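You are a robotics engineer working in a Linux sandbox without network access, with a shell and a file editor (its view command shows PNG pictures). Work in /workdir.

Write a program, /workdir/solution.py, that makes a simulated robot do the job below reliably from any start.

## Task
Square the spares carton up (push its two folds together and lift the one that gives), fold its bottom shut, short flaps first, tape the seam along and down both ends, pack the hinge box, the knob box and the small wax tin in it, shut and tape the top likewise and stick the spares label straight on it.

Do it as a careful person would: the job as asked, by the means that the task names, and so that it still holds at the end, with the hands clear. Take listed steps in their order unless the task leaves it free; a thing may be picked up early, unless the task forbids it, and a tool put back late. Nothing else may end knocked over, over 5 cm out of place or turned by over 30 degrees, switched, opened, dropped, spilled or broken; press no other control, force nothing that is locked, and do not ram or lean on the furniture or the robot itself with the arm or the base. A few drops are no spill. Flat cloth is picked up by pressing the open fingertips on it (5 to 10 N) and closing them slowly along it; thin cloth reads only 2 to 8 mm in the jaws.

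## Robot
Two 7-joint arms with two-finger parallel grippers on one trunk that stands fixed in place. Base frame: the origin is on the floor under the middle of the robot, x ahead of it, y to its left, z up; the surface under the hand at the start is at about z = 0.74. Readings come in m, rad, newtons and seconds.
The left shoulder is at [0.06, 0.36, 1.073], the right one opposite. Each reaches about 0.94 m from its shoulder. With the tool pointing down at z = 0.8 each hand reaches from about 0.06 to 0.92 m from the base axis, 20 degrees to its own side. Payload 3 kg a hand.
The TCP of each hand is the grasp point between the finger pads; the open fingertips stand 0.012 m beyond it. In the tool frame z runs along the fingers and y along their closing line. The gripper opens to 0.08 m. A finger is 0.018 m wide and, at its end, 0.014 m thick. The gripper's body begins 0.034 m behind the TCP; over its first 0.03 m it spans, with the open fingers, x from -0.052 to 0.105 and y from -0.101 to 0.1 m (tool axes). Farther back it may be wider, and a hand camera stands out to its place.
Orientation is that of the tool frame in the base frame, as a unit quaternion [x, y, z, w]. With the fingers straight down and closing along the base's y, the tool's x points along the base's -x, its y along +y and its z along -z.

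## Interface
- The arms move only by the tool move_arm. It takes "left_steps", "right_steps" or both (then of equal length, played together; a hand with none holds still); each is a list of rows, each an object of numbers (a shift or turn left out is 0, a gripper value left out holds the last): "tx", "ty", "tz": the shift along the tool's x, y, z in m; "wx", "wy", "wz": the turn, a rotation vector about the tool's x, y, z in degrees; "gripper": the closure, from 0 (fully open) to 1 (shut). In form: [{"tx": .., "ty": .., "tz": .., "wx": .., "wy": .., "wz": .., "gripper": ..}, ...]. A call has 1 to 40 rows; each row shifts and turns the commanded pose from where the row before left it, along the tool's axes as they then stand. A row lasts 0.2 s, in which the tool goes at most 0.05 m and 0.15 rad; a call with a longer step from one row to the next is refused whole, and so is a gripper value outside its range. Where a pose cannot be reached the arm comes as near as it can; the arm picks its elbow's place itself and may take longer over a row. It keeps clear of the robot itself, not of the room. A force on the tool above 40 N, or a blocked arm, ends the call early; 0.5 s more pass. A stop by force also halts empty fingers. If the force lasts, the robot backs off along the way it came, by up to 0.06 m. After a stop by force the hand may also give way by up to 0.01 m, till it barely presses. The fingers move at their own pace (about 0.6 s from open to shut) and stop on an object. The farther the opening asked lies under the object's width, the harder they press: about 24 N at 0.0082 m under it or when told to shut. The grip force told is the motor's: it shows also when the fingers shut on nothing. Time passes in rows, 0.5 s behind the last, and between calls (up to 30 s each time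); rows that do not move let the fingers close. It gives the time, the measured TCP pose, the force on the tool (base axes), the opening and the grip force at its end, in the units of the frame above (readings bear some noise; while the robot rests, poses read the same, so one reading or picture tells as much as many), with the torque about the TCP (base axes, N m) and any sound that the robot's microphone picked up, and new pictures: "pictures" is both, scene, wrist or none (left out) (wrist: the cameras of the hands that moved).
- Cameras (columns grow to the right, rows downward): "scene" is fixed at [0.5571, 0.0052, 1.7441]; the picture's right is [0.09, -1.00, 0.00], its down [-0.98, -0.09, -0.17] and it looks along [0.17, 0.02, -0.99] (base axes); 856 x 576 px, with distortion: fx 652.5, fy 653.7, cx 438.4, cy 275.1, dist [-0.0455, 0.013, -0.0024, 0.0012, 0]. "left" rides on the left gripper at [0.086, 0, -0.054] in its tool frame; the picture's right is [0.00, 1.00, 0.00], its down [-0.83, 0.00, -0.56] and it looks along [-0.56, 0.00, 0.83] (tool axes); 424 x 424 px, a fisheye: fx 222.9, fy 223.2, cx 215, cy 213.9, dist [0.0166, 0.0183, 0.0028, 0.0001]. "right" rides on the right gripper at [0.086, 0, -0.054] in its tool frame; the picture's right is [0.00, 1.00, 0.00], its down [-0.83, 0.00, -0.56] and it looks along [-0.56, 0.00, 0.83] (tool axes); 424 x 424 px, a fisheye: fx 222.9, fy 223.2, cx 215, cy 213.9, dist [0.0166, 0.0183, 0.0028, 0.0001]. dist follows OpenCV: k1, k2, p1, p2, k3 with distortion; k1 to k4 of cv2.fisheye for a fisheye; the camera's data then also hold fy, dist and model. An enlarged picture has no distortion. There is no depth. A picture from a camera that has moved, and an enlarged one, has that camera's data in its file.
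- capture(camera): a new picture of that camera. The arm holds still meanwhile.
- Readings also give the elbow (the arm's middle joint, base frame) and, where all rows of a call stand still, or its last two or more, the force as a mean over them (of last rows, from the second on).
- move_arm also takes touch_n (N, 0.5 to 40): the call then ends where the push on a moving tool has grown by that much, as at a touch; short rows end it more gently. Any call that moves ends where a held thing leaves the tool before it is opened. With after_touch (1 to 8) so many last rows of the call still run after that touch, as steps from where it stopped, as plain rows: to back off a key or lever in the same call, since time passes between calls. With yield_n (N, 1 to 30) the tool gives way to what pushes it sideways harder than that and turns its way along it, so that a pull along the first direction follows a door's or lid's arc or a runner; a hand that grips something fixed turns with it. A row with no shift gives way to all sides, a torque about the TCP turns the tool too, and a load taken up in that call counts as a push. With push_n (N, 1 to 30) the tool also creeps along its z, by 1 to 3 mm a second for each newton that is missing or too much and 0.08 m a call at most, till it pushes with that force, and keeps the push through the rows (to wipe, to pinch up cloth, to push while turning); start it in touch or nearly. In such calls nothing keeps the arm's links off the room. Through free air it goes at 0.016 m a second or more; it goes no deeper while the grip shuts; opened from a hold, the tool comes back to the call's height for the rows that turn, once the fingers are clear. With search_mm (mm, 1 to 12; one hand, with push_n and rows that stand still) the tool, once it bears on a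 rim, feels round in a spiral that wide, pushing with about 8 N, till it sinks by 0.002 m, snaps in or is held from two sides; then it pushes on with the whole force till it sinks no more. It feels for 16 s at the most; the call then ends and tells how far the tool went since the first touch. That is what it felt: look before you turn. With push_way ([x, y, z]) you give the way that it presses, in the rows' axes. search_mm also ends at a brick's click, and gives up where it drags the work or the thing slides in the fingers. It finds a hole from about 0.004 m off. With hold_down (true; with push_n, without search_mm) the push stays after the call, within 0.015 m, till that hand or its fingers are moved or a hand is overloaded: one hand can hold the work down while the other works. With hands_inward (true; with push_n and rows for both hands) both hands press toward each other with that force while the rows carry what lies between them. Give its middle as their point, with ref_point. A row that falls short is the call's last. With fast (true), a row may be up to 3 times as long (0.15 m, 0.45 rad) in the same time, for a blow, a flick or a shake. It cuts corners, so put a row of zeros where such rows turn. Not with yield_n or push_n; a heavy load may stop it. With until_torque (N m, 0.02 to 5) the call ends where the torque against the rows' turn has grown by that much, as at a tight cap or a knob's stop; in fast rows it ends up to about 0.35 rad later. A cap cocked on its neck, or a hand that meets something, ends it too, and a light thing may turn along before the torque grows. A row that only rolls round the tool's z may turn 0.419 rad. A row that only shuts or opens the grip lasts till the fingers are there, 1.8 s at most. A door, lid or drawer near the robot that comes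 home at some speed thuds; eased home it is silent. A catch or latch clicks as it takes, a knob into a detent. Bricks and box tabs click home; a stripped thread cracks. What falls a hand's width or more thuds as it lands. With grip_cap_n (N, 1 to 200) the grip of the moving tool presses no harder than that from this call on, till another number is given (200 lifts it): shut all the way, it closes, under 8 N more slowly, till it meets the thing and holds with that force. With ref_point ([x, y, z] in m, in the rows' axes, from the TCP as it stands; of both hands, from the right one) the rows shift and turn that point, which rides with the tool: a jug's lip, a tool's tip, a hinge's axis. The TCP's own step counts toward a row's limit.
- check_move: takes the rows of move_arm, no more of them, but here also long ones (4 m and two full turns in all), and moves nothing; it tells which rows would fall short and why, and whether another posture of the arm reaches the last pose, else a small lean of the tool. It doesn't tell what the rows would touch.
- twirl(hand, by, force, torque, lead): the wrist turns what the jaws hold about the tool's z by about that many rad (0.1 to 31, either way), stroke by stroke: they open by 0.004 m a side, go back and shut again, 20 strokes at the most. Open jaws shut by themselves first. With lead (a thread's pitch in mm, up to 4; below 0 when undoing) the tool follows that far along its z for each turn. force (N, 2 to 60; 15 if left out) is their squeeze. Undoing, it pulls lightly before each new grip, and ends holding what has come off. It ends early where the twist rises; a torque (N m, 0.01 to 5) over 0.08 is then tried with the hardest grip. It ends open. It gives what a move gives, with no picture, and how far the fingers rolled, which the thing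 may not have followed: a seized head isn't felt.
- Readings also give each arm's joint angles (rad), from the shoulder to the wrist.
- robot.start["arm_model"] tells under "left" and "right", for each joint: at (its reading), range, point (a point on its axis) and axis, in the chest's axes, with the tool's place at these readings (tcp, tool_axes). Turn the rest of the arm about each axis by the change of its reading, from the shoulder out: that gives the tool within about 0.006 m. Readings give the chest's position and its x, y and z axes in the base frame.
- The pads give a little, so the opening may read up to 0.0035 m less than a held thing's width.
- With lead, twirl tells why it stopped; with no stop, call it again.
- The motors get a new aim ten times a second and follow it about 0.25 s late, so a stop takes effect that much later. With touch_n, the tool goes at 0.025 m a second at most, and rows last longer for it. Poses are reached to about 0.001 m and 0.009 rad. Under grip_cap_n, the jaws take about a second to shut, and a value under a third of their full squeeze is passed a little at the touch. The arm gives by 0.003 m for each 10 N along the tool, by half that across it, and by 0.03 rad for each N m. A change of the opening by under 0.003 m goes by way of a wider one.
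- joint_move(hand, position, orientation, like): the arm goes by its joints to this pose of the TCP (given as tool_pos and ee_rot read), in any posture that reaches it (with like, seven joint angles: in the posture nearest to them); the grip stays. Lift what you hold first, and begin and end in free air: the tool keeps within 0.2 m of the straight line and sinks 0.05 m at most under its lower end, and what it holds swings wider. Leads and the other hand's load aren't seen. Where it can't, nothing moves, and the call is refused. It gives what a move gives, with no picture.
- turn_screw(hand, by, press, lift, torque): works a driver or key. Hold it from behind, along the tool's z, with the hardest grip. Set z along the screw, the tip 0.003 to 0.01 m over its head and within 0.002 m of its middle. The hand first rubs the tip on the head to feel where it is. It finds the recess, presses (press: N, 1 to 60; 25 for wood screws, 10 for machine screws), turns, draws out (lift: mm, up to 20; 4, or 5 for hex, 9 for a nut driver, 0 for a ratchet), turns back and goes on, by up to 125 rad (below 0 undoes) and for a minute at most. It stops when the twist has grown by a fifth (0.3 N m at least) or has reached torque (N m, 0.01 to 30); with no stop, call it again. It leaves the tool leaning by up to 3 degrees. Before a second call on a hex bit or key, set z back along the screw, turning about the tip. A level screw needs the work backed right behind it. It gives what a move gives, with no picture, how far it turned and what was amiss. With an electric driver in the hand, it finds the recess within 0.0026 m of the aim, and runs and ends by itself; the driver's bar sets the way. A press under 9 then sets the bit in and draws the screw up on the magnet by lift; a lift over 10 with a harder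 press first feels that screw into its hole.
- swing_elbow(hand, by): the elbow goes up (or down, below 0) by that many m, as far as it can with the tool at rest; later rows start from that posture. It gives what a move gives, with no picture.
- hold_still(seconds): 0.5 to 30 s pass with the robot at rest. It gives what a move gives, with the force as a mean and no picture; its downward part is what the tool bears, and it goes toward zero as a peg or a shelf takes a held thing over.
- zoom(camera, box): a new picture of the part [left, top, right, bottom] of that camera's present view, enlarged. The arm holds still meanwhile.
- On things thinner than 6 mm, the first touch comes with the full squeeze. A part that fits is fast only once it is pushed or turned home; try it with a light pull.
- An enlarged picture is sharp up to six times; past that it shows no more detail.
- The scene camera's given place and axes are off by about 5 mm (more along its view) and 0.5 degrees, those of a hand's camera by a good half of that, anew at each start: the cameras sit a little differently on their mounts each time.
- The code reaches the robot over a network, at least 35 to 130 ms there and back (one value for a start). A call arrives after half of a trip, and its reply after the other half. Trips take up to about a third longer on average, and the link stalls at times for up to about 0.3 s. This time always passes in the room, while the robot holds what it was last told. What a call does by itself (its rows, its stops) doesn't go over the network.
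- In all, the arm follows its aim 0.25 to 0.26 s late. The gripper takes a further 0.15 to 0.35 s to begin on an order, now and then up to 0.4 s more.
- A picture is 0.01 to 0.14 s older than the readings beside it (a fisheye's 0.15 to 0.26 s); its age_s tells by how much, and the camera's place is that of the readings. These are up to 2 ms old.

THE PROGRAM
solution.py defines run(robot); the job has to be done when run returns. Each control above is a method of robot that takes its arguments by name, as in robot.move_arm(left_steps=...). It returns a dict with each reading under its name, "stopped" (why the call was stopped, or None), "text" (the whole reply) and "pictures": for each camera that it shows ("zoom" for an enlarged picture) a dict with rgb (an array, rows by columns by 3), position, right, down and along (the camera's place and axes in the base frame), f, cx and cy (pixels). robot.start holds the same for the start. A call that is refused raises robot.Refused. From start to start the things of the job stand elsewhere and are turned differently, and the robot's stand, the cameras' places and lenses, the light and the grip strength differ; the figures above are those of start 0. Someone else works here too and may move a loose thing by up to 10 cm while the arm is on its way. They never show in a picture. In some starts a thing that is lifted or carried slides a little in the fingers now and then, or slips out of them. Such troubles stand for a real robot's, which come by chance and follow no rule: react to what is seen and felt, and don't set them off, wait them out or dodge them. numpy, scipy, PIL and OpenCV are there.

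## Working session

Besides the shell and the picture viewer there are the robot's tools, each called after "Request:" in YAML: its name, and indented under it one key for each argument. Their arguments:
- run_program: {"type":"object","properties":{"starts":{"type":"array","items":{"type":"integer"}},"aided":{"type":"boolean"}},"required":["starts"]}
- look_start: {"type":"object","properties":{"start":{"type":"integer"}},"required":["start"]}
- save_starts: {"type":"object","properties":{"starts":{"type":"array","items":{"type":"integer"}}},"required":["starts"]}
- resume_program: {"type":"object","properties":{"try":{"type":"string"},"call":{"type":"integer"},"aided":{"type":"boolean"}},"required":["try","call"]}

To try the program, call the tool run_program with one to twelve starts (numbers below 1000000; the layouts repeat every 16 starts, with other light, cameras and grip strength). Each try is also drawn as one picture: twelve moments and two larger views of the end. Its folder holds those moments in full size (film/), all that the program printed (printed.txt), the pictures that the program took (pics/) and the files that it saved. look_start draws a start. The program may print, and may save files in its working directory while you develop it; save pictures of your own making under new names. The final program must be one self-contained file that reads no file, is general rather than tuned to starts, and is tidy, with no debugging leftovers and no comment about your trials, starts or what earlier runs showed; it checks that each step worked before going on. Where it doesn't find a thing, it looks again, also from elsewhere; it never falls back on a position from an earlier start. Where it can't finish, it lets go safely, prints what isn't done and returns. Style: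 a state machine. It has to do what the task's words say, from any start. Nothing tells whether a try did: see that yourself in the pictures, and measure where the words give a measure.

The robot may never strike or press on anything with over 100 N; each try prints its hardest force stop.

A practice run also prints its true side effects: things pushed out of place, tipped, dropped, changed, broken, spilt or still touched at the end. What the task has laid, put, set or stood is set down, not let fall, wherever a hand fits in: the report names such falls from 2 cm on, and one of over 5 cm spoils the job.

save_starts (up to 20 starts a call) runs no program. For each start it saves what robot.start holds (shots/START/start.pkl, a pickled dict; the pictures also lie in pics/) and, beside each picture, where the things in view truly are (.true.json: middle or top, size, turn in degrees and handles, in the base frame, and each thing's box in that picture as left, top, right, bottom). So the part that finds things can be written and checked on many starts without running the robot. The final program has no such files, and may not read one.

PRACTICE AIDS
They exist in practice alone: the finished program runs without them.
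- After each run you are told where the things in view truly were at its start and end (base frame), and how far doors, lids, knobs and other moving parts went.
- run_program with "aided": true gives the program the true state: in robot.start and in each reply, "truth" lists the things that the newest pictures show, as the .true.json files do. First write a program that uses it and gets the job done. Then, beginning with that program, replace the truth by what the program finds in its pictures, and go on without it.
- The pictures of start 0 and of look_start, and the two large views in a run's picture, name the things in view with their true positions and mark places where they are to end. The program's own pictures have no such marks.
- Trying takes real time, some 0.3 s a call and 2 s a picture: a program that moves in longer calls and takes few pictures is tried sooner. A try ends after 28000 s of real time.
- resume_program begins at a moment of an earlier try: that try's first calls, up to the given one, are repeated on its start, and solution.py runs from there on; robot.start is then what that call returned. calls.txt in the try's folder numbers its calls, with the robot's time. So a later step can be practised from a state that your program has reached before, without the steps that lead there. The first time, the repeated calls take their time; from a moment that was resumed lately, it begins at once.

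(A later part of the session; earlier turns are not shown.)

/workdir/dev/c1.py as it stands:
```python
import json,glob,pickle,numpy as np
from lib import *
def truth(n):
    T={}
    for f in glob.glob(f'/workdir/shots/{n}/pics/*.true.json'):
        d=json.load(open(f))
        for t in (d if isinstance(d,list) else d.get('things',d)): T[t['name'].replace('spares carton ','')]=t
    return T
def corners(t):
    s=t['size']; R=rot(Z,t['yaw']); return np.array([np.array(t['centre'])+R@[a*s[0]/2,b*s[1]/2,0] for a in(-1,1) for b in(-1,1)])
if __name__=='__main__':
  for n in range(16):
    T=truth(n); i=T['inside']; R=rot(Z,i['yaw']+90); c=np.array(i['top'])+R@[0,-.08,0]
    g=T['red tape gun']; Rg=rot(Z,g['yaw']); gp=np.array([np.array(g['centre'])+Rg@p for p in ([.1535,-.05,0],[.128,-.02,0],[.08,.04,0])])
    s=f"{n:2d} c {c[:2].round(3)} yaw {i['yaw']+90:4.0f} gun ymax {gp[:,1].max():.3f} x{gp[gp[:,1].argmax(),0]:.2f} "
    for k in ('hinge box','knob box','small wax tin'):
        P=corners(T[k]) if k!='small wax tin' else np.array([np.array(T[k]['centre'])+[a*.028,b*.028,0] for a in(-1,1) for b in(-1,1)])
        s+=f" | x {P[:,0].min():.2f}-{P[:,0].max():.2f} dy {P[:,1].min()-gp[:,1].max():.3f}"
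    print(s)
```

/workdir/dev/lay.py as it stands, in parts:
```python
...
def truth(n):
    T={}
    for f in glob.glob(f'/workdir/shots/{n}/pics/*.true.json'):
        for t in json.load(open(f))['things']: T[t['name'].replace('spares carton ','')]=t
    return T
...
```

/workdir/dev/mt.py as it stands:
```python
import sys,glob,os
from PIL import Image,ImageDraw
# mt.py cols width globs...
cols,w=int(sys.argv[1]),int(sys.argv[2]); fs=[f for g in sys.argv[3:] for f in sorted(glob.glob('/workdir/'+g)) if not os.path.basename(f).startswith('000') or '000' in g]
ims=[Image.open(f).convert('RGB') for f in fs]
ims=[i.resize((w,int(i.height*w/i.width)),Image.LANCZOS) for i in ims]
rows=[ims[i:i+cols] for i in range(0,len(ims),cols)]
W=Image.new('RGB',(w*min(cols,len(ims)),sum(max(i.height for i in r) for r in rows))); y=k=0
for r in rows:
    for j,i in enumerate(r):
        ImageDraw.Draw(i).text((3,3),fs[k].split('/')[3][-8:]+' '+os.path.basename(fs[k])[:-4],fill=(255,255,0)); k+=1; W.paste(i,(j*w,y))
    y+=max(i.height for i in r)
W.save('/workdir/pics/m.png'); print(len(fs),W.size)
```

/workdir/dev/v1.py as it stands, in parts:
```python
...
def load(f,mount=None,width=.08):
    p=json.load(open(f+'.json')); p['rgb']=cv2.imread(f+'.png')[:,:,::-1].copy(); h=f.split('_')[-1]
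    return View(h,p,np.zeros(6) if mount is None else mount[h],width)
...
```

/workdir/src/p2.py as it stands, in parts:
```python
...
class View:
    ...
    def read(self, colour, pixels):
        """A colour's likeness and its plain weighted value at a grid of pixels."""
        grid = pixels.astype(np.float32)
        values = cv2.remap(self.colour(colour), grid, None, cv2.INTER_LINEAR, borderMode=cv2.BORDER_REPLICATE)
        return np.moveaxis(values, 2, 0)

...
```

View /workdir/runs/047_start257/film.png

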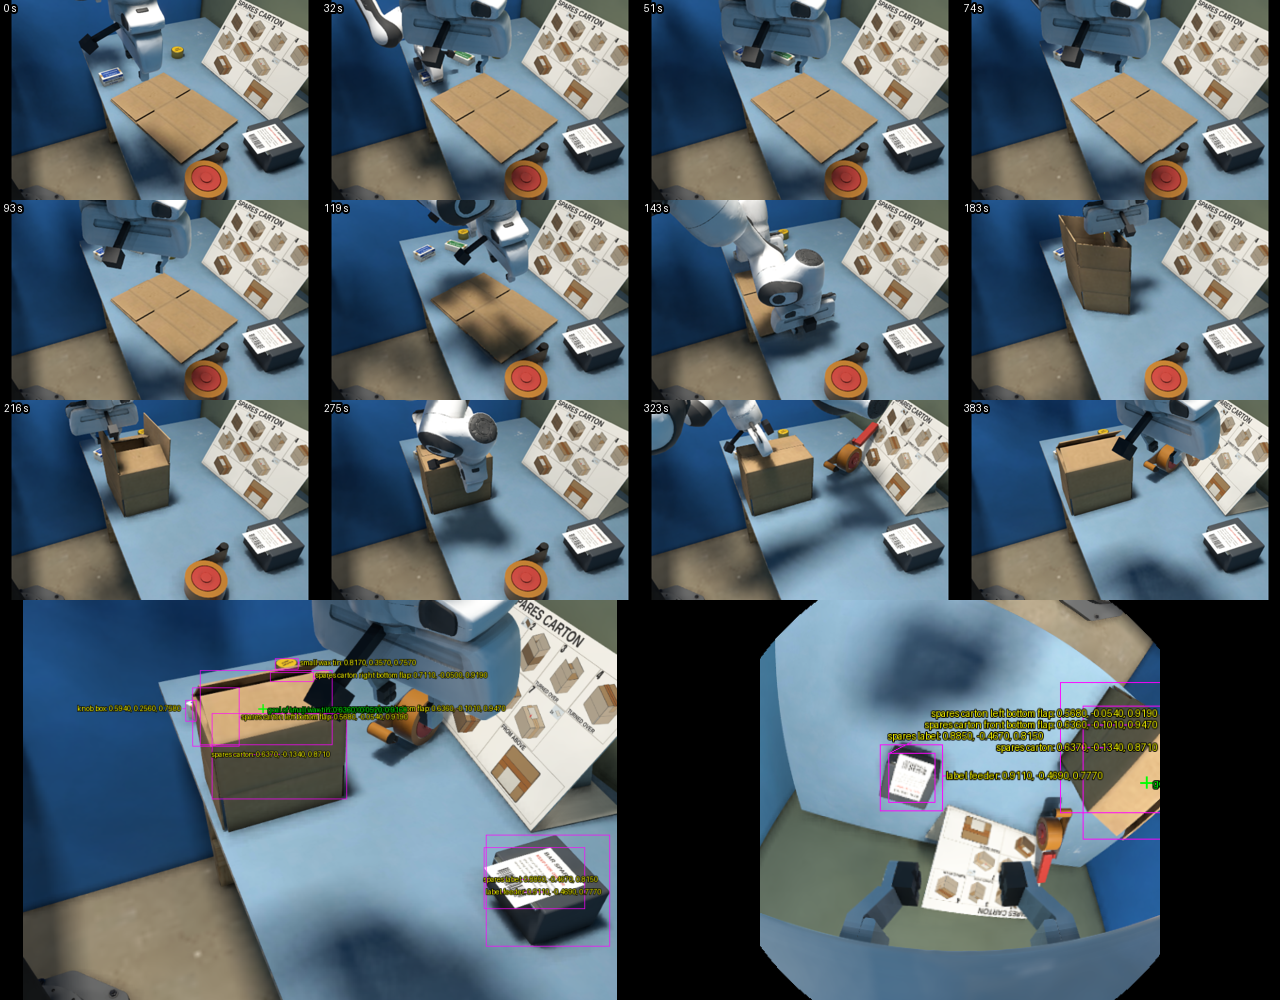

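```bash
cd /workdir; cat dev/harness.py; python3 - <<'E'
import pickle,numpy as np
T=pickle.load(open('runs/047_start257/truth.pkl','rb'))
for n,ts in T:
    for t in ts:
        if t['name']=='red tape gun': print(n,t['centre'],t['yaw'],t.get('tilt'))
J=pickle.load(open('runs/047_start257/joints.pkl','rb'))
for n,t,r in J:
    if 130<=n<=136: print(n,{k:v for k,v in r.items() if 'right' in k and 'joint' not in k})
E
sed -n 125,140p runs/047_start257/calls.txt | cut -c1-300; cat runs/047_start257/printed.txt | tail -20 | cut -c1-400
```

```text
# ---- development harness
import pickle as _pk, base64 as _b64
_RESUMES = []
_STOP = ()
_PEEK = ()
_QUIT = ()
_log = open("log.txt", "w", buffering=1)
np.set_printoptions(precision=3, suppress=True, linewidth=200)
_THINGS = {t.name: t for t in (*ITEMS, GUN, LABEL, FLAT)}


def _brief(ts):
    T = {t["name"].replace("spares carton ", ""): t for t in ts}
    o = ""
    if "inside" in T: o += f"in{np.array(T['inside']['top'])} y{T['inside']['yaw']:.0f}"
    for k, t in T.items():
        if "now" in t and (abs(t["now"]) > 3.5 or "wall" in k) and k not in ("back wall", "right wall"): o += f" {''.join(w[0] for w in k.split())}{t['now']:.0f}"
    for k in _WATCH:
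        if k in T: o += f" {k[-4:]}{np.array(T[k]['centre'])} y{T[k]['yaw']:.0f} t{T[k]['tilt']}"
    return o


_WATCH = []


class _Proxy:
    state = None

    def __init__(s, robot):
        s.r, s.start, s.Refused, s.n, s.last, s.truth, s.joints = robot, robot.start, robot.Refused, 0, robot.start, [], []

    def __getattr__(s, name):
        def call(**kw):
            import sys
            f, chain = sys._getframe(1), []
            while f and f.f_code.co_name != "step":
                if f.f_code.co_name not in ("play", "move", "both"): chain.append(f"{f.f_code.co_name}:{f.f_lineno}")
                f = f.f_back
            s.n += 1
            peek = name == 'move_arm' and s.state in _PEEK and 'pictures' not in kw
            if peek: kw['pictures'] = 'scene'
            r = s.last = getattr(s.r, name)(**kw)
            o = f"  {s.n} t{r['time']:.0f} {'<'.join(chain[:3])}"
            for h in SIDE:
                if h + "_steps" in kw:
                    o += f" {h[0].upper()}{np.array(r[h + '_tool_pos'])} f{np.round(r[h + '_ft_force'], 1)} w{r[h + '_grip_width'] * 1000:.1f}"
            for h in SIDE:
                if len(kw.get(h + "_steps", [])) == 1 and r[h + "_grip_force"] > 5: o += f" g{r[h + '_grip_force']:.0f}"
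            if name == "joint_move": o += f" JM {np.round(kw['like'], 1)} -> {np.round(r[kw['hand'] + '_joint angles'], 1)}"
            if r.get("heard"): o += " HEARD " + str(r["heard"])[:60]
            if r["stopped"]: o += " TOUCH" + r["stopped"][14:18] if "as much" in r["stopped"] else " STOP " + r["stopped"][11:100]
            for k in r:
                if k not in s.start and k not in ("heard", "stopped", "text", "pictures", "truth") and not any(w in k for w in ("mean", "allow", "stops so", "stopped in")): o += f" [{k[:90]}: {str(r[k])[:40]}]"
            s.joints.append((s.n, r["time"], {k: r[k] for k in r if "joint angles" in k or "elbow" in k or "tool_pos" in k or "ee_rot" in k or "moment" in k}))
            _pk.dump(s.joints, open("joints.pkl", "wb"))
            if kw.get("pictures") and r.get("truth"):
                s.truth.append((s.n, r["truth"])); _pk.dump(s.truth, open("truth.pkl", "wb"))
            print(o, file=_log)
            if peek: print('    T ' + _brief(r.get('truth') or []), file=_log)
            return r
        return call


def _enc(v):
    if isinstance(v, Thing): return ("T", v.name)
    if isinstance(v, Carton): return ("C", v.posture, [float(x) for x in v.numbers()])
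    if isinstance(v, dict): return ("D", [(_enc(k), _enc(x)) for k, x in v.items()])
    if isinstance(v, np.ndarray): return ("A", v.tolist())
    if isinstance(v, (list, tuple)): return ("L" if isinstance(v, list) else "U", [_enc(x) for x in v])
    return ("V", float(v) if isinstance(v, np.floating) else v)


def _dec(v):
    k = v[0]
    if k == "T": return _THINGS[v[1]]
    if k == "C": return Carton(v[1], 0, 0, 0).adjusted(v[2])
    if k == "D": return {_dec(a): _dec(b) for a, b in v[1]}
    if k == "A": return np.array(v[1])
    if k in "LU": return (list if k == "L" else tuple)(_dec(x) for x in v[1])
    return v[1]


_fit = fit
def fit(views, colour, model, guess, *a, **k):
    n, sc = _fit(views, colour, model, guess, *a, **k)
    if sc > 0.45: print(f"    fit {colour} {n[:8]} score {sc:.2f} from {np.array(guess[:3])}", file=_log)
    return n, sc


class _Dev(Job):
    begun = False

    def step(s, state):
        p = s.arms.robot
        name = state.__name__
        if (name in _STOP and s.begun) or getattr(p, "quit_now", None) is True: return None
        s.begun = name != 'survey' or s.begun
        p.state = name
        print(f"STATE {name} after call {p.n} t{p.last['time']:.0f} {s.carton.posture if s.carton else ''}", file=_log)
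        d = {k: v for k, v in s.__dict__.items() if k not in ("arms", "begun", "visits", "setbacks") and not callable(v)}
        with open("states.txt", "a") as f: print(repr((p.n, name, _enc(d), _enc(s.arms.aim), _enc(s.arms.load))), file=f)
        def logged():
            try:
                return state()
            except Exception as e:
                print(f"SETBACK {name}: {e!r}", file=_log)
                if any(name.startswith(q) for q in _QUIT): p.quit_now = True
                raise
        logged.__name__ = name
        return Job.step(s, logged)

    def look_inside(s):
        seen = Job.look_inside(s)
        T = {t["name"]: t for t in s.arms.reply.get("truth") or []}
        print("    INSIDE", {k.name[-9:]: round(v * 1000) for k, v in seen.items()}, "truth",
              {k[-9:]: (np.round(carry(np.linalg.inv(s.carton.frame), t["centre"]) * 1000).astype(int).tolist(), t["tilt"]) for k, t in T.items() if k in ("hinge box", "knob box", "small wax tin") and s.carton.is_under(t["centre"])}, file=_log)
        return seen


def run(robot):
    p = _Proxy(robot)
    job = _Dev(p)
    if _RESUMES:
        def far(e):
            aim = _dec(e[1][3])
            return sum(np.linalg.norm(aim[h][:3, 3] - robot.start[h + "_tool_pos"]) for h in SIDE) + 0.001 * abs(e[0] - robot.start["time"])
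        p.n, name, d, aim, load = min(_RESUMES, key=far)[1]
        job.__dict__.update(_dec(d)); job.arms.aim, job.arms.load = _dec(aim), _dec(load)
        first = getattr(job, name)
        def survey():
            del job.survey
            return first
        job.survey = survey
    job.run()
2 [0.666, -0.535, 0.769] 65.0 0
4 [0.666, -0.535, 0.769] 65.0 0
6 [0.666, -0.535, 0.769] 65.0 0
9 [0.666, -0.535, 0.769] 65.0 0
21 [0.666, -0.535, 0.769] 65.0 0
32 [0.666, -0.535, 0.769] 65.0 0
39 [0.666, -0.535, 0.769] 65.0 0
43 [0.666, -0.535, 0.769] 65.0 0
128 [0.666, -0.535, 0.769] 65.0 0
130 {'right_tool_pos': [0.6663, -0.5733, 0.7674], 'right_ee_rot': [-0.538, 0.843, 0.0, -0.001], 'right_moment': [-0.03, -0.01, -0.02], 'right_elbow': [0.3282, -0.4196, 1.2473]}
131 {'right_tool_pos': [0.6658, -0.5733, 0.7676], 'right_ee_rot': [-0.537, 0.843, -0.001, -0.001], 'right_moment': [0.0, 0.05, 0.02], 'right_elbow': [0.3272, -0.4223, 1.2506]}
132 {'right_tool_pos': [0.6667, -0.5733, 0.8266], 'right_ee_rot': [-0.539, 0.842, 0.002, -0.001], 'right_moment': [-0.21, 0.0, 0.0], 'right_elbow': [0.3059, -0.4184, 1.2801]}
133 {'right_tool_pos': [0.763, -0.0975, 1.1418], 'right_ee_rot': [0.416, 0.568, 0.577, -0.414], 'right_moment': [0.0, 0.14, 0.03], 'right_elbow': [0.3075, -0.3345, 1.287]}
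134 {'right_tool_pos': [0.7892, -0.052, 1.1457], 'right_ee_rot': [0.454, 0.54, 0.546, -0.452], 'right_moment': [0.03, 0.1, 0.01], 'right_elbow': [0.3267, -0.3195, 1.257]}
135 {'right_tool_pos': [0.7852, -0.0519, 1.09], 'right_ee_rot': [0.457, 0.541, 0.543, -0.451], 'right_moment': [-0.01, 0.0, 0.0], 'right_elbow': [0.3332, -0.3163, 1.2435]}
136 {'right_tool_pos': [0.8147, -0.0516, 1.1576], 'right_ee_rot': [0.456, 0.54, 0.545, -0.452], 'right_moment': [0.01, 0.02, 0.02], 'right_elbow': [0.3452, -0.3168, 1.2279]}
125 294.5 s move_arm
126 296.7 s move_arm
127 300.7 s move_arm
128 301.7 s move_arm
129 303.5 s move_arm
130 305.7 s move_arm
131 307.4 s move_arm
132 309.4 s move_arm
133 318.0 s move_arm
134 319.2 s move_arm
135 320.8 s move_arm
136 323.4 s move_arm
137 325.0 s move_arm
138 330.8 s move_arm
139 335.6 s move_arm
140 337.4 s move_arm
fetch_gun: the arm stopped in row 6 (right hand): the force on the tool passed its limit at 40 N (the readings are from after the stop); the commanded pose is now the measured one
take_stock: the arm stopped in row 8 (left hand): the force on the tool passed its limit at 40 N (the readings are from after the stop); the commanded pose is now the measured one
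take_stock: the arm stopped in row 8 (left hand): the force on the tool passed its limit at 40 N (the readings are from after the stop); the commanded pose is now the measured one
take_stock: the arm stopped in row 8 (left hand): the force on the tool passed its limit at 40 N (the readings are from after the stop); the commanded pose is now the measured one
take_stock: the arm stopped in row 7 (left hand): the force on the tool passed its limit at 40 N (the readings are from after the stop); the commanded pose is now the measured one
take_stock: the arm stopped in row 7 (left hand): the force on the tool passed its limit at 40 N (the readings are from after the stop); the commanded pose is now the measured one
Not done: tape the bottom, pack the carton, fold the top shut, tape the top, stick the label on.
```

```bash
cd /workdir; grep -h -B1 -A1 "STOP.*\(left the\|slipped\|no longer\|leaves\)" runs/04*/log.txt | cut -c1-260 | head -30; grep -ho "STOP [^\[]*" runs/04*/log.txt | sed 's/row [0-9]*//' | sort | uniq -c; python3 - <<'E'
import pickle,numpy as np,glob,re
for d in sorted(glob.glob('runs/047*')):
    L=open(d+'/log.txt').read().splitlines(); J={j[0]:j[2] for j in pickle.load(open(d+'/joints.pkl','rb'))}
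    o=[]
    for i,l in enumerate(L):
        if 'fetch_gun:1304' in l:
            n=int(l.split()[0]); o.append((J[n-1]['right_moment'][1],J[n]['right_moment'][1]))
    print(d[-3:],o)
E
```

```text
  14 t34 pick_up:826<clear_space:937 L[0.679 0.132 0.832] f[ 1.  -0.4 -2. ] w51.7
  15 t36 set_down:842<clear_space:939 L[0.718 0.27  0.827] f[ 0.5 -0.1 -1.1] w0.0 STOP row 7 (left hand): the held thing left the tool; the commanded pose is now the measured o
SETBACK clear_space: Setback('the arm stopped in row 7 (left hand): the held thing left the tool; the commanded pose is now the measured one')
--
    T in[ 0.636 -0.048  0.916] y0 bbf87 fbf90 lbf90 rbf90 lw88
  80 t194 fold_back_flap:1159 L[ 0.637 -0.019  0.945] f[0.9 2.  3.6] w39.8 R[ 0.638 -0.121  0.918] f[ 1.8 -2.4  4.1] w56.5 STOP row 2 (right hand): the held thing left the tool; the commanded pose is now the measured 
    T in[ 0.636 -0.045  0.916] y0 bbf83 fbf84 lbf90 rbf90 lw88 btf4
--
  111 t264 pick_up:842<fetch_gun:1239 R[ 0.761 -0.421  0.832] f[ 0.5 -1.   0.1] w23.0
  112 t265 fetch_gun:1240 R[ 0.761 -0.421  0.867] f[-0.7  0.2  0.4] w0.0 STOP row 3 (right hand): the held thing left the tool; the commanded pose is now the measured 
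SETBACK fetch_gun: Setback('the arm stopped in row 3 (right hand): the held thing left the tool; the commanded pose is now the measured one')
--
  79 t199 rest:233<fold_back_flap:1179 R[ 0.636 -0.05   0.916] f[0.3 0.  6.1] w57.1
  80 t203 fold_back_flap:1184 L[0.641 0.087 0.987] f[0.2 2.7 1. ] w39.4 STOP row 3 (right hand): the held thing left the tool; the commanded pose is now the measured 
SETBACK fold_back_flap: Setback('the arm stopped in row 3 (right hand): the held thing left the tool; the commanded pose is now the measured one')
--
  99 t234 pick_up:848<fetch_gun:1278 R[ 0.646 -0.403  0.828] f[ 0.1  0.7 -4.2] w22.2 [left_still pressing with: 17]
  100 t237 fetch_gun:1279 R[ 0.633 -0.375  0.988] f[-0.2  0.8  0.2] w0.0 STOP row 11 (right hand): the held thing left the tool; the commanded pose is now the measured [left_still pressing with: 17]
SETBACK fetch_gun: Setback('the arm stopped in row 11 (right hand): the held thing left the tool; the commanded pose is now the measured one')
--
  201 t493 grip:229<pick_up:843<pack:1363 L[0.693 0.388 0.766] f[ 0.4 -0.7 -0.1] w47.8 g40
  202 t495 pick_up:848<pack:1363 L[0.694 0.388 0.827] f[-0.5 -0.7 -0.2] w0.0 STOP row 7 (left hand): the held thing left the tool; the commanded pose is now the measured o
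SETBACK pack: Setback('the arm stopped in row 7 (left hand): the held thing left the tool; the commanded pose is now the measured one')
--
SETBACK fetch_gun: Setback('the tape gun slipped out')
  301 t729 let_go:728<run:696<run:1607 R[ 0.646 -0.403  0.83 ] f[0.2 0.5 0. ] w0.0 STOP row 1 (right hand): the held thing left the tool; the commanded pose is now the measured  [left_still pressing with: 17]
  302 t732 let_go:728<run:696<run:1607 L[0.615 0.002 1.062] f[ 1.   0.2 -1. ] w31.1
--
  131 t323 fetch_gun:1279 R[ 0.683 -0.252  1.132] f[-0.3  0.4 -5.3] w22.0 [left_still pressing with: 17]
  132 t325 fetch_gun:1279 R[ 0.753 -0.109  1.142] f[ 0.   3.6 -0.9] w0.1 HEARD thud, thud STOP row 7 (right hand): the held thing left the tool; the commanded pose is now the measured  [left_still pressing with: 17]
      1 STOP  (left hand): the force on the tool passed its limit at 40 N (the readings are from
      5 STOP  (left hand): the force on the tool passed its limit at 40 N (the readings are from 
      5 STOP  (left hand): the held thing left the tool; the commanded pose is now the measured o
      2 STOP  (right hand): the force on the tool passed its limit at 40 N (the readings are fro
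      3 STOP  (right hand): the force on the tool passed its limit at 40 N (the readings are from
      1 STOP  (right hand): the force on the tool passed its limit at 41 N (the readings are from
      1 STOP  (right hand): the force on the tool passed its limit at 43 N (the readings are fro
      1 STOP  (right hand): the force on the tool passed its limit at 44 N (the readings are from
      1 STOP  (right hand): the force on the tool passed its limit at 45 N (the readings are fro
      1 STOP  (right hand): the force on the tool passed its limit at 47 N (the readings are from
      1 STOP  (right hand): the force on the tool passed its limit at 48 N (the readings are fro
      2 STOP  (right hand): the force on the tool passed its limit at 50 N (the readings are fro
      2 STOP  (right hand): the force on the tool passed its limit at 51 N (the readings are fro
      1 STOP  (right hand): the force on the tool passed its limit at 54 N (the readings are fro
      4 STOP  (right hand): the held thing left the tool; the commanded pose is now the measured 
      2 STOP  (right hand): the held thing left the tool; the commanded pose is now the measured  
256 [(0.17, 0.13), (0.16, 0.15), (0.15, 0.13), (0.19, 0.13), (0.09, 0.12), (0.08, 0.13)]
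257 [(0.1, 0.0)]
258 [(0.15, 0.14), (0.13, 0.13), (0.13, 0.13)]
261 [(0.11, 0.14)]
262 [(0.14, 0.12), (0.14, 0.09)]
263 [(0.14, 0.12), (0.1, 0.12), (0.12, 0.14), (0.14, 0.12)]
264 [(0.13, 0.14), (0.1, 0.12), (0.13, 0.16), (0.17, 0.17)]
266 [(0.14, 0.1), (0.1, 0.11)]
```

```bash
cd /workdir; ls runs/047_start257/film runs/047_start257/pics | head -60; python3 - <<'E'
import json,glob
import pickle
T=pickle.load(open('runs/047_start257/truth.pkl','rb'))
for n,ts in T[:1]+T[-3:]:
    for t in ts:
        if 'flap' not in t['name']: print(n,{k:v for k,v in t.items() if k in('name','centre','size','yaw','tilt','top')})
E
```

```text
runs/047_start257/film:
00_0s.png
01_32s.png
02_51s.png
03_74s.png
04_93s.png
05_119s.png
06_143s.png
07_183s.png
08_216s.png
09_275s.png
10_323s.png
11_383s.png

runs/047_start257/pics:
000_left.json
000_left.png
000_right.json
000_right.png
000_scene.json
000_scene.png
002_left.json
002_left.png
002_right.json
002_right.png
005_left.json
005_left.png
005_right.json
005_right.png
008_left.json
008_left.png
008_right.json
008_right.png
012_left.json
012_left.png
027_left.json
027_left.png
043_left.json
043_left.png
052_left.json
052_left.png
057_left.json
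057_left.png
071_left.json
071_left.png
071_right.json
071_right.png
080_left.json
080_left.png
080_right.json
080_right.png
096_left.json
096_left.png
096_right.json
096_right.png
107_left.json
107_left.png
107_right.json
107_right.png
115_left.json
2 {'name': 'spares carton', 'centre': [0.695, -0.113, 0.742], 'size': [0.22, 0.101, 0.004], 'yaw': -73.0, 'tilt': 0}
2 {'name': 'hinge box', 'centre': [0.743, 0.159, 0.755], 'size': [0.1, 0.048, 0.03], 'yaw': 119.0, 'tilt': 0}
2 {'name': 'spares carton inside', 'top': [0.653, -0.126, 0.823], 'size': [0.208, 0.148], 'yaw': -73.0}
2 {'name': 'knob box', 'centre': [0.575, 0.068, 0.758], 'size': [0.085, 0.052, 0.036], 'yaw': 6.0, 'tilt': 0}
2 {'name': 'small wax tin', 'centre': [0.898, 0.132, 0.757], 'size': [0.056, 0.056, 0.034], 'yaw': -172.0, 'tilt': 0}
2 {'name': 'spares label', 'centre': [0.885, -0.467, 0.815], 'size': [0.076, 0.114, 0.0], 'yaw': -94.0, 'tilt': 0}
2 {'name': 'spares carton back wall', 'centre': [0.743, -0.265, 0.751]}
2 {'name': 'spares carton right wall', 'centre': [0.752, -0.294, 0.745]}
2 {'name': 'spares carton left wall', 'centre': [0.686, -0.084, 0.748]}
2 {'name': 'red tape gun', 'centre': [0.666, -0.535, 0.769], 'size': [0.307, 0.125, 0.058], 'yaw': 65.0, 'tilt': 0}
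156 {'name': 'spares carton', 'centre': [0.637, -0.134, 0.871], 'size': [0.22, 0.101, 0.004], 'yaw': 0.0, 'tilt': 90}
156 {'name': 'hinge box', 'centre': [0.745, 0.257, 0.755], 'size': [0.1, 0.048, 0.03], 'yaw': 126.0, 'tilt': 0}
156 {'name': 'spares carton inside', 'top': [0.636, -0.052, 0.916], 'size': [0.208, 0.148], 'yaw': 0.0}
156 {'name': 'knob box', 'centre': [0.594, 0.256, 0.758], 'size': [0.085, 0.052, 0.036], 'yaw': 24.0, 'tilt': 0}
156 {'name': 'small wax tin', 'centre': [0.817, 0.357, 0.757], 'size': [0.056, 0.056, 0.034], 'yaw': -157.0, 'tilt': 0}
156 {'name': 'spares label', 'centre': [0.885, -0.467, 0.815], 'size': [0.076, 0.114, 0.0], 'yaw': -94.0, 'tilt': 0}
156 {'name': 'spares carton left wall', 'centre': [0.528, -0.053, 0.871]}
156 {'name': 'spares carton back wall', 'centre': [0.642, 0.03, 0.871]}
156 {'name': 'spares carton right wall', 'centre': [0.751, -0.052, 0.871]}
161 {'name': 'spares carton', 'centre': [0.637, -0.134, 0.871], 'size': [0.22, 0.101, 0.004], 'yaw': 0.0, 'tilt': 90}
161 {'name': 'hinge box', 'centre': [0.745, 0.257, 0.755], 'size': [0.1, 0.048, 0.03], 'yaw': 126.0, 'tilt': 0}
161 {'name': 'spares carton inside', 'top': [0.636, -0.052, 0.916], 'size': [0.208, 0.148], 'yaw': 0.0}
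161 {'name': 'knob box', 'centre': [0.594, 0.256, 0.758], 'size': [0.085, 0.052, 0.036], 'yaw': 24.0, 'tilt': 0}
161 {'name': 'small wax tin', 'centre': [0.817, 0.357, 0.757], 'size': [0.056, 0.056, 0.034], 'yaw': -157.0, 'tilt': 0}
161 {'name': 'spares label', 'centre': [0.885, -0.467, 0.815], 'size': [0.076, 0.114, 0.0], 'yaw': -94.0, 'tilt': 0}
161 {'name': 'spares carton left wall', 'centre': [0.528, -0.053, 0.871]}
161 {'name': 'spares carton back wall', 'centre': [0.642, 0.03, 0.871]}
161 {'name': 'spares carton right wall', 'centre': [0.751, -0.052, 0.871]}
166 {'name': 'spares carton', 'centre': [0.637, -0.134, 0.871], 'size': [0.22, 0.101, 0.004], 'yaw': 0.0, 'tilt': 90}
166 {'name': 'hinge box', 'centre': [0.745, 0.257, 0.755], 'size': [0.1, 0.048, 0.03], 'yaw': 126.0, 'tilt': 0}
166 {'name': 'spares carton inside', 'top': [0.636, -0.052, 0.916], 'size': [0.208, 0.148], 'yaw': 0.0}
166 {'name': 'knob box', 'centre': [0.594, 0.256, 0.758], 'size': [0.085, 0.052, 0.036], 'yaw': 24.0, 'tilt': 0}
166 {'name': 'small wax tin', 'centre': [0.817, 0.357, 0.757], 'size': [0.056, 0.056, 0.034], 'yaw': -157.0, 'tilt': 0}
166 {'name': 'spares label', 'centre': [0.885, -0.467, 0.815], 'size': [0.076, 0.114, 0.0], 'yaw': -94.0, 'tilt': 0}
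166 {'name': 'spares carton left wall', 'centre': [0.528, -0.053, 0.871]}
166 {'name': 'spares carton back wall', 'centre': [0.642, 0.03, 0.871]}
166 {'name': 'spares carton right wall', 'centre': [0.751, -0.052, 0.871]}
```

```bash
cd /workdir; ls runs/047_start257/pics | tail -22 | grep png | tr '\n' ' '; python3 dev/mt.py 3 430 runs/047_start257/pics/000_scene.png runs/047_start257/pics/000_left.png 'runs/047_start257/pics/14*_left.png' runs/047_start257/film/10_323s.png 'runs/047_start257/pics/14*_right.png'; cat dev/lay.py | head -30
```

```text
161_right.png 182_left.png 182_right.png 187_left.png 187_right.png 193_left.png 193_right.png 198_left.png 198_right.png 203_left.png 203_right.png 5 (1290, 860)
from c1 import *
import json
def truth(n):
    T={}
    for f in glob.glob(f'/workdir/shots/{n}/pics/*.true.json'):
        for t in json.load(open(f))['things']: T[t['name'].replace('spares carton ','')]=t
    return T
def layout(n):
    T=truth(n); i=T['inside']; R=rot(Z,i['yaw']+90); c=np.array(i['top'])+R@[0.045,-.08,0]; c[2]=TZ
    L={'carton':pose(c,R)}
    for k,nm in (('hinge','hinge box'),('knob','knob box'),('tin','small wax tin'),('gun','red tape gun'),('label','spares label')):
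        if nm in T: L[k]=pose(T[nm]['centre'],rot(Z,T[nm]['yaw']))
    return L
def box(a,b,c=(0,0)): return np.array([[c[0]+x*a/2,c[1]+y*b/2,0] for x,y in ((-1,-1),(1,-1),(1,1),(-1,1))])
if __name__=='__main__':
  ims=[]
  for n in range(16):
    L=layout(n); im=np.full((190,400,3),255,np.uint8); px=lambda P: np.int32(np.c_[(.6-P[:,1])*300,(1.05-P[:,0])*300])
    def poly(T,P,c): cv2.polylines(im,[px(app(T,P))],True,c,1,cv2.LINE_AA)
    for y in np.arange(-.7,.61,.1): cv2.polylines(im,[px(np.array([[.5,y],[1.05,y]]))],False,(235,235,235) if abs(y)>.01 else (150,150,150))
    for x in np.arange(.5,1.05,.1): cv2.polylines(im,[px(np.array([[x,-.7],[x,.6]]))],False,(235,235,235))
    circ=lambda r,c=(0,0): np.array([[c[0]+r*np.cos(a),c[1]+r*np.sin(a),0] for a in np.linspace(0,6.28,20)])
    poly(L['carton'],box(.262,.38),(0,100,200))
    for k,P,c in (('hinge',box(.1,.048),(0,150,0)),('knob',box(.085,.052),(255,0,0)),('tin',circ(.028),(0,180,220)),('label',box(.12,.118,(0,.026)),(0,0,0)),('gun',circ(.054,(.037,.008)),(0,0,255)),('gun',circ(.0125,(.141,-.05)),(0,0,255)),('gun',box(.13,.022,(-.087,-.017)),(0,0,255))):
        if k in L: poly(L[k],P,c)
    cv2.putText(im,str(n),(3,15),0,.5,(0,0,0)); ims.append(im)
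    print(n,' '.join(f"{k}({T[0,3]:.2f},{T[1,3]:.2f},{np.degrees(np.arctan2(T[1,0],T[0,0])):.0f})" for k,T in L.items()))
  cv2.imwrite('/workdir/pics/m.png',np.vstack([np.hstack(ims[i:i+4]) for i in range(0,16,4)]))
```

View /workdir/pics/m.png

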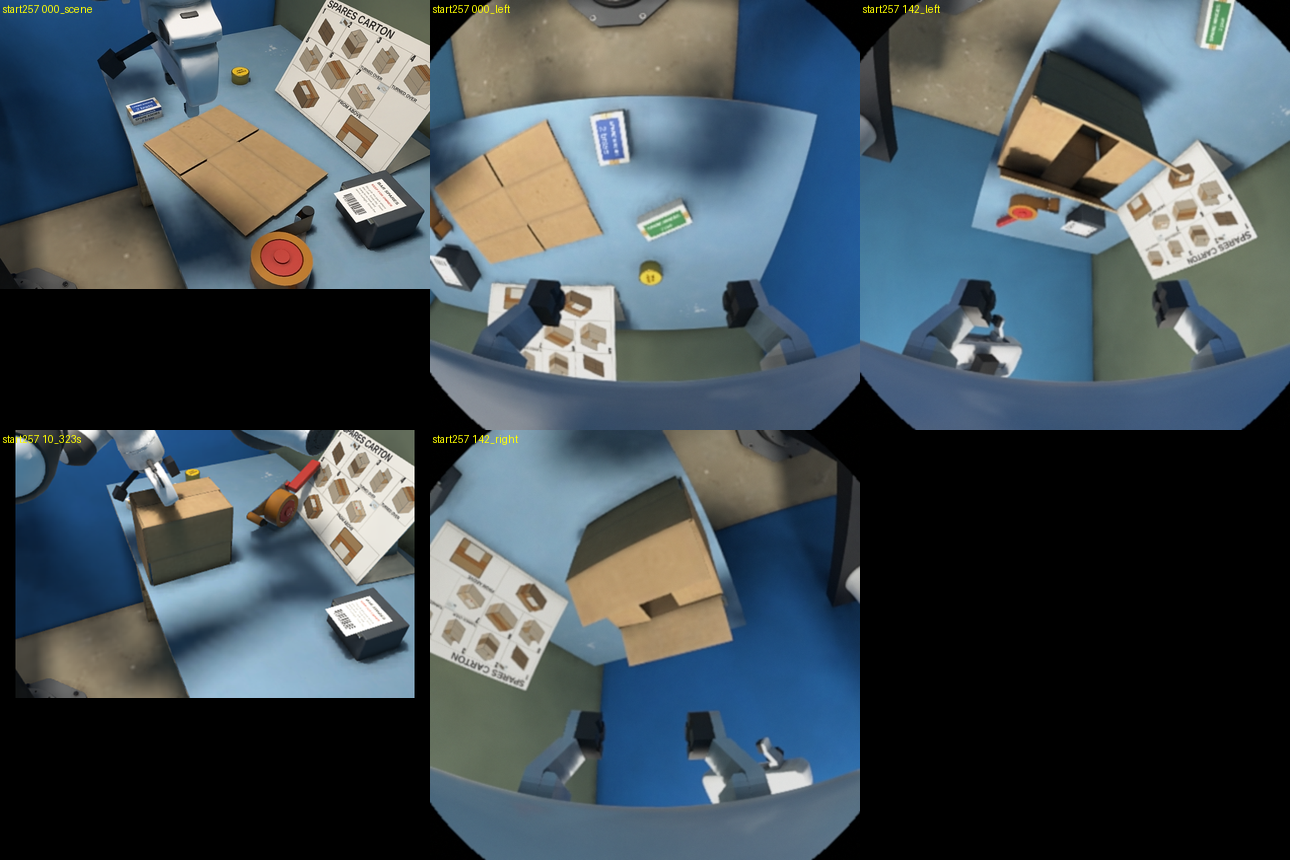

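```bash
cd /workdir; python3 dev/lg.py 047_start261 s | cut -c1-900; grep -n "INSIDE" runs/047*/log.txt | cut -c10-260
```

```text
survey@0 clear_space@6 clear_space@16 clear_space@28 clear_space@39 place_flat@39 square_up@48 stand_up@62 fold_short_flaps@71 turn_lengthwise@76 spread_back_flap@84 fold_front_flap@89 fold_back_flap@99 hold_shut@107 fetch_gun@114 tape_far_end@123 tape_seam@128 tape_near_end@132 check_tape@137 turn_over@147 spread_back_flap@158 pack@163 make_room@174 pack@187 make_room@198 
   SETBACK make_room: Setback('the carton is not as it should be')
take_stock@240 
   SETBACK take_stock: Setback('the carton is not as it should be')
take_stock@249 
   SETBACK take_stock: Setback('the carton is not as it should be')
take_stock@258 
   SETBACK take_stock: Setback('the carton is not as it should be')
take_stock@267 
   SETBACK take_stock: Setback('the carton is not as it should be')
take_stock@276 
   SETBACK take_stock: Setback('the carton is not as it should be')

start258/log.txt:252:    INSIDE {'knob box': -44} truth {'knob box': ([-46, -25, 25], 0)}
start258/log.txt:264:    INSIDE {'knob box': -79} truth {'knob box': ([-80, -25, 25], 0)}
start258/log.txt:289:    INSIDE {'knob box': -78, 'hinge box': 18} truth {'hinge box': ([18, -25, 21], 5), 'knob box': ([-79, -28, 25], 0)}
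start258/log.txt:301:    INSIDE {'knob box': -70, 'hinge box': 36} truth {'hinge box': ([36, -26, 22], 7), 'knob box': ([-71, -28, 25], 0)}
start258/log.txt:314:    INSIDE {'knob box': -76, 'hinge box': 37} truth {'hinge box': ([36, -27, 22], 0), 'knob box': ([-77, -29, 25], 0)}
start258/log.txt:326:    INSIDE {'knob box': -73, 'hinge box': 51} truth {'hinge box': ([49, -23, 22], 0), 'knob box': ([-74, -24, 25], 0)}
start258/log.txt:338:    INSIDE {'knob box': -76, 'hinge box': 51} truth {'hinge box': ([50, -23, 22], 0), 'knob box': ([-77, -22, 25], 0)}
start258/log.txt:378:    INSIDE {'knob box': -81, 'hinge box': 78} truth {'hinge box': ([77, -25, 22], 0), 'knob box': ([-82, -29, 25], 0)}
start258/log.txt:391:    INSIDE {'knob box': -81, 'hinge box': 79} truth {'hinge box': ([77, -25, 22], 0), 'knob box': ([-82, -29, 25], 0)}
start258/log.txt:421:    INSIDE {'knob box': -80, 'hinge box': 79, 'l wax tin': 0} truth {'hinge box': ([77, -24, 22], 0), 'knob box': ([-82, -28, 25], 0), 'l wax tin': ([-1, -24, 20], 0)}
start261/log.txt:263:    INSIDE {'knob box': -43} truth {'knob box': ([-43, -29, 25], 0)}
start261/log.txt:274:    INSIDE {'knob box': -80} truth {'knob box': ([-80, -28, 25], 0)}
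start261/log.txt:299:    INSIDE {'knob box': -81, 'hinge box': 15} truth {'hinge box': ([16, -29, 21], 5), 'knob box': ([-80, -31, 25], 0)}
start261/log.txt:309:    INSIDE {'knob box': -72, 'hinge box': 32} truth {'hinge box': ([33, -28, 21], 6), 'knob box': ([-72, -31, 25], 0)}
start261/log.txt:321:    INSIDE {'knob box': -72, 'hinge box': 47} truth {'hinge box': ([46, -30, 22], 0), 'knob box': ([-72, -32, 25], 0)}
start261/log.txt:333:    INSIDE {'knob box': -78, 'hinge box': 50} truth {'hinge box': ([49, -28, 22], 0), 'knob box': ([-78, -26, 25], 0)}
start261/log.txt:346:    INSIDE {'knob box': -79, 'hinge box': 50} truth {'hinge box': ([49, -26, 22], 0), 'knob box': ([-79, -24, 25], 0)}
start262/log.txt:332:    INSIDE {'knob box': -44} truth {'knob box': ([-44, -23, 25], 0)}
start262/log.txt:343:    INSIDE {'knob box': -80} truth {'knob box': ([-80, -23, 25], 0)}
start262/log.txt:369:    INSIDE {'knob box': -78, 'hinge box': 14} truth {'hinge box': ([15, -26, 21], 5), 'knob box': ([-78, -28, 25], 0)}
start262/log.txt:381:    INSIDE {'knob box': -70, 'hinge box': 30} truth {'hinge box': ([31, -29, 21], 6), 'knob box': ([-70, -29, 25], 0)}
start262/log.txt:394:    INSIDE {'knob box': -79, 'hinge box': 8} truth {'hinge box': ([8, -27, 20], 4), 'knob box': ([-79, -28, 25], 0)}
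start262/log.txt:405:    INSIDE {'knob box': -71, 'hinge box': 24} truth {'hinge box': ([25, -26, 21], 5), 'knob box': ([-71, -28, 25], 0)}
start262/log.txt:417:    INSIDE {'knob box': -78, 'hinge box': 6} truth {'hinge box': ([6, -28, 18], 0), 'knob box': ([-78, -28, 25], 0)}
start262/log.txt:455:    INSIDE {'knob box': -78, 'hinge box': 10} truth {'hinge box': ([9, -27, 18], 0), 'knob box': ([-79, -29, 25], 0)}
start262/log.txt:467:    INSIDE {'knob box': -79, 'hinge box': 9} truth {'hinge box': ([9, -27, 18], 0), 'knob box': ([-79, -29, 25], 0)}
start262/log.txt:478:    INSIDE {'knob box': -69, 'hinge box': 19} truth {'hinge box': ([18, -26, 18], 0), 'knob box': ([-70, -29, 25], 0)}
start262/log.txt:490:    INSIDE {'knob box': -79, 'hinge box': -1} truth {'hinge box': ([-2, -28, 18], 0), 'knob box': ([-79, -29, 25], 0)}
start262/log.txt:503:    INSIDE {'knob box': -76, 'hinge box': 10} truth {'hinge box': ([11, -29, 18], 0), 'knob box': ([-76, -29, 25], 0)}
start262/log.txt:516:    INSIDE {'knob box': -76, 'hinge box': 11} truth {'hinge box': ([11, -29, 19], 0), 'knob box': ([-76, -28, 25], 0)}
start262/log.txt:549:    INSIDE {'knob box': -78} truth {'hinge box': ([10, -29, 18], 0), 'knob box': ([-78, -29, 25], 0), 'l wax tin': ([2, -25, 50], 0)}
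start263/log.txt:274:    INSIDE {'knob box': -42} truth {'knob box': ([-43, -24, 25], 0)}
start263/log.txt:284:    INSIDE {'knob box': -79} truth {'knob box': ([-80, -21, 25], 0)}
start263/log.txt:307:    INSIDE {'knob box': -80, 'hinge box': 16} truth {'hinge box': ([16, -23, 21], 5), 'knob box': ([-81, -24, 25], 0)}
start263/log.txt:318:    INSIDE {'knob box': -72, 'hinge box': 33} truth {'hinge box': ([34, -25, 21], 6), 'knob box': ([-73, -26, 25], 0)}
start263/log.txt:330:    INSIDE {'knob box': -77, 'hinge box': 50} truth {'hinge box': ([49, -25, 22], 0), 'knob box': ([-78, -24, 25], 0)}
start263/log.txt:342:    INSIDE {'knob box': -78, 'hinge box': 50} truth {'hinge box': ([49, -23, 22], 0), 'knob box': ([-79, -19, 25], 0)}
start263/log.txt:355:    INSIDE {'knob box': -80, 'hinge box': 79} truth {'hinge box': ([78, -22, 22], 0), 'knob box': ([-80, -19, 25], 0)}
start263/log.txt:385:    INSIDE {'knob box': -81, 'hinge box': 77, 'l wax tin': 3} truth {'hinge box': ([76, -20, 22], 0), 'knob box': ([-82, -25, 25], 0), 'l wax tin': ([1, -22, 20], 0)}
start264/log.txt:349:    INSIDE {} truth {}
start264/log.txt:359:    INSIDE {} truth {}
start264/log.txt:382:    INSIDE {'knob box': -45} truth {'knob box': ([-45, -27, 25], 0)}
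start264/log.txt:392:    INSIDE {'knob box': -54} truth {'knob box': ([-55, -23, 25], 0)}
start264/log.txt:402:    INSIDE {'knob box': -79} truth {'knob box': ([-80, -25, 25], 0)}
start264/log.txt:428:    INSIDE {'knob box': -77, 'hinge box': 15} truth {'hinge box': ([15, -24, 21], 5), 'knob box': ([-78, -28, 25], 0)}
start264/log.txt:439:    INSIDE {'knob box': -67, 'hinge box': 32} truth {'hinge box': ([33, -26, 21], 6), 'knob box': ([-68, -28, 25], 0)}
start264/log.txt:453:    INSIDE {'knob box': -75, 'hinge box': 21} truth {'hinge box': ([21, -26, 21], 5), 'knob box': ([-75, -27, 25], 0)}
start264/log.txt:465:    INSIDE {'knob box': -67, 'hinge box': 39} truth {'hinge box': ([40, -24, 22], 7), 'knob box': ([-68, -28, 25], 0)}
start264/log.txt:478:    INSIDE {'knob box': -75, 'hinge box': 38} truth {'hinge box': ([37, -23, 22], 0), 'knob box': ([-76, -27, 25], 0)}
start264/log.txt:517:    INSIDE {'knob box': -77, 'hinge box': 49} truth {'hinge box': ([49, -23, 22], 0), 'knob box': ([-78, -30, 25], 0)}
start264/log.txt:530:    INSIDE {'knob box': -77, 'hinge box': 49} truth {'hinge box': ([49, -23, 22], 0), 'knob box': ([-78, -30, 25], 0)}
start264/log.txt:543:    INSIDE {'knob box': -77, 'hinge box': 51} truth {'hinge box': ([50, -19, 22], 0), 'knob box': ([-78, -23, 25], 0)}
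start264/log.txt:555:    INSIDE {'knob box': -80, 'hinge box': 80} truth {'hinge box': ([79, -22, 22], 0), 'knob box': ([-81, -25, 25], 0)}
start264/log.txt:586:    INSIDE {'knob box': -79, 'hinge box': 80, 'l wax tin': 1} truth {'hinge box': ([79, -23, 22], 0), 'knob box': ([-80, -30, 25], 0), 'l wax tin': ([2, -27, 20], 0)}
start266/log.txt:249:    INSIDE {'knob box': -44} truth {'knob box': ([-44, -23, 25], 0)}
start266/log.txt:259:    INSIDE {'knob box': -81} truth {'knob box': ([-81, -22, 25], 0)}
start266/log.txt:282:    INSIDE {'knob box': -81, 'hinge box': 14} truth {'hinge box': ([16, -25, 21], 5), 'knob box': ([-80, -26, 25], 0)}
start266/log.txt:294:    INSIDE {'knob box': -73, 'hinge box': 35} truth {'hinge box': ([38, -26, 22], 7), 'knob box': ([-72, -26, 25], 0)}
start266/log.txt:306:    INSIDE {'knob box': -78, 'hinge box': 49} truth {'hinge box': ([50, -25, 22], 0), 'knob box': ([-77, -23, 25], 0)}
start266/log.txt:318:    INSIDE {'knob box': -79, 'hinge box': 48} truth {'hinge box': ([49, -25, 22], 0), 'knob box': ([-78, -23, 25], 0)}
start266/log.txt:331:    INSIDE {'knob box': -80, 'hinge box': 79} truth {'hinge box': ([81, -24, 22], 0), 'knob box': ([-79, -21, 25], 0)}
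start266/log.txt:360:    INSIDE {'knob box': -81, 'hinge box': 79} truth {'hinge box': ([79, -23, 22], 0), 'knob box': ([-80, -25, 25], 0), 'l wax tin': ([-1, -30, 20], 0)}
```

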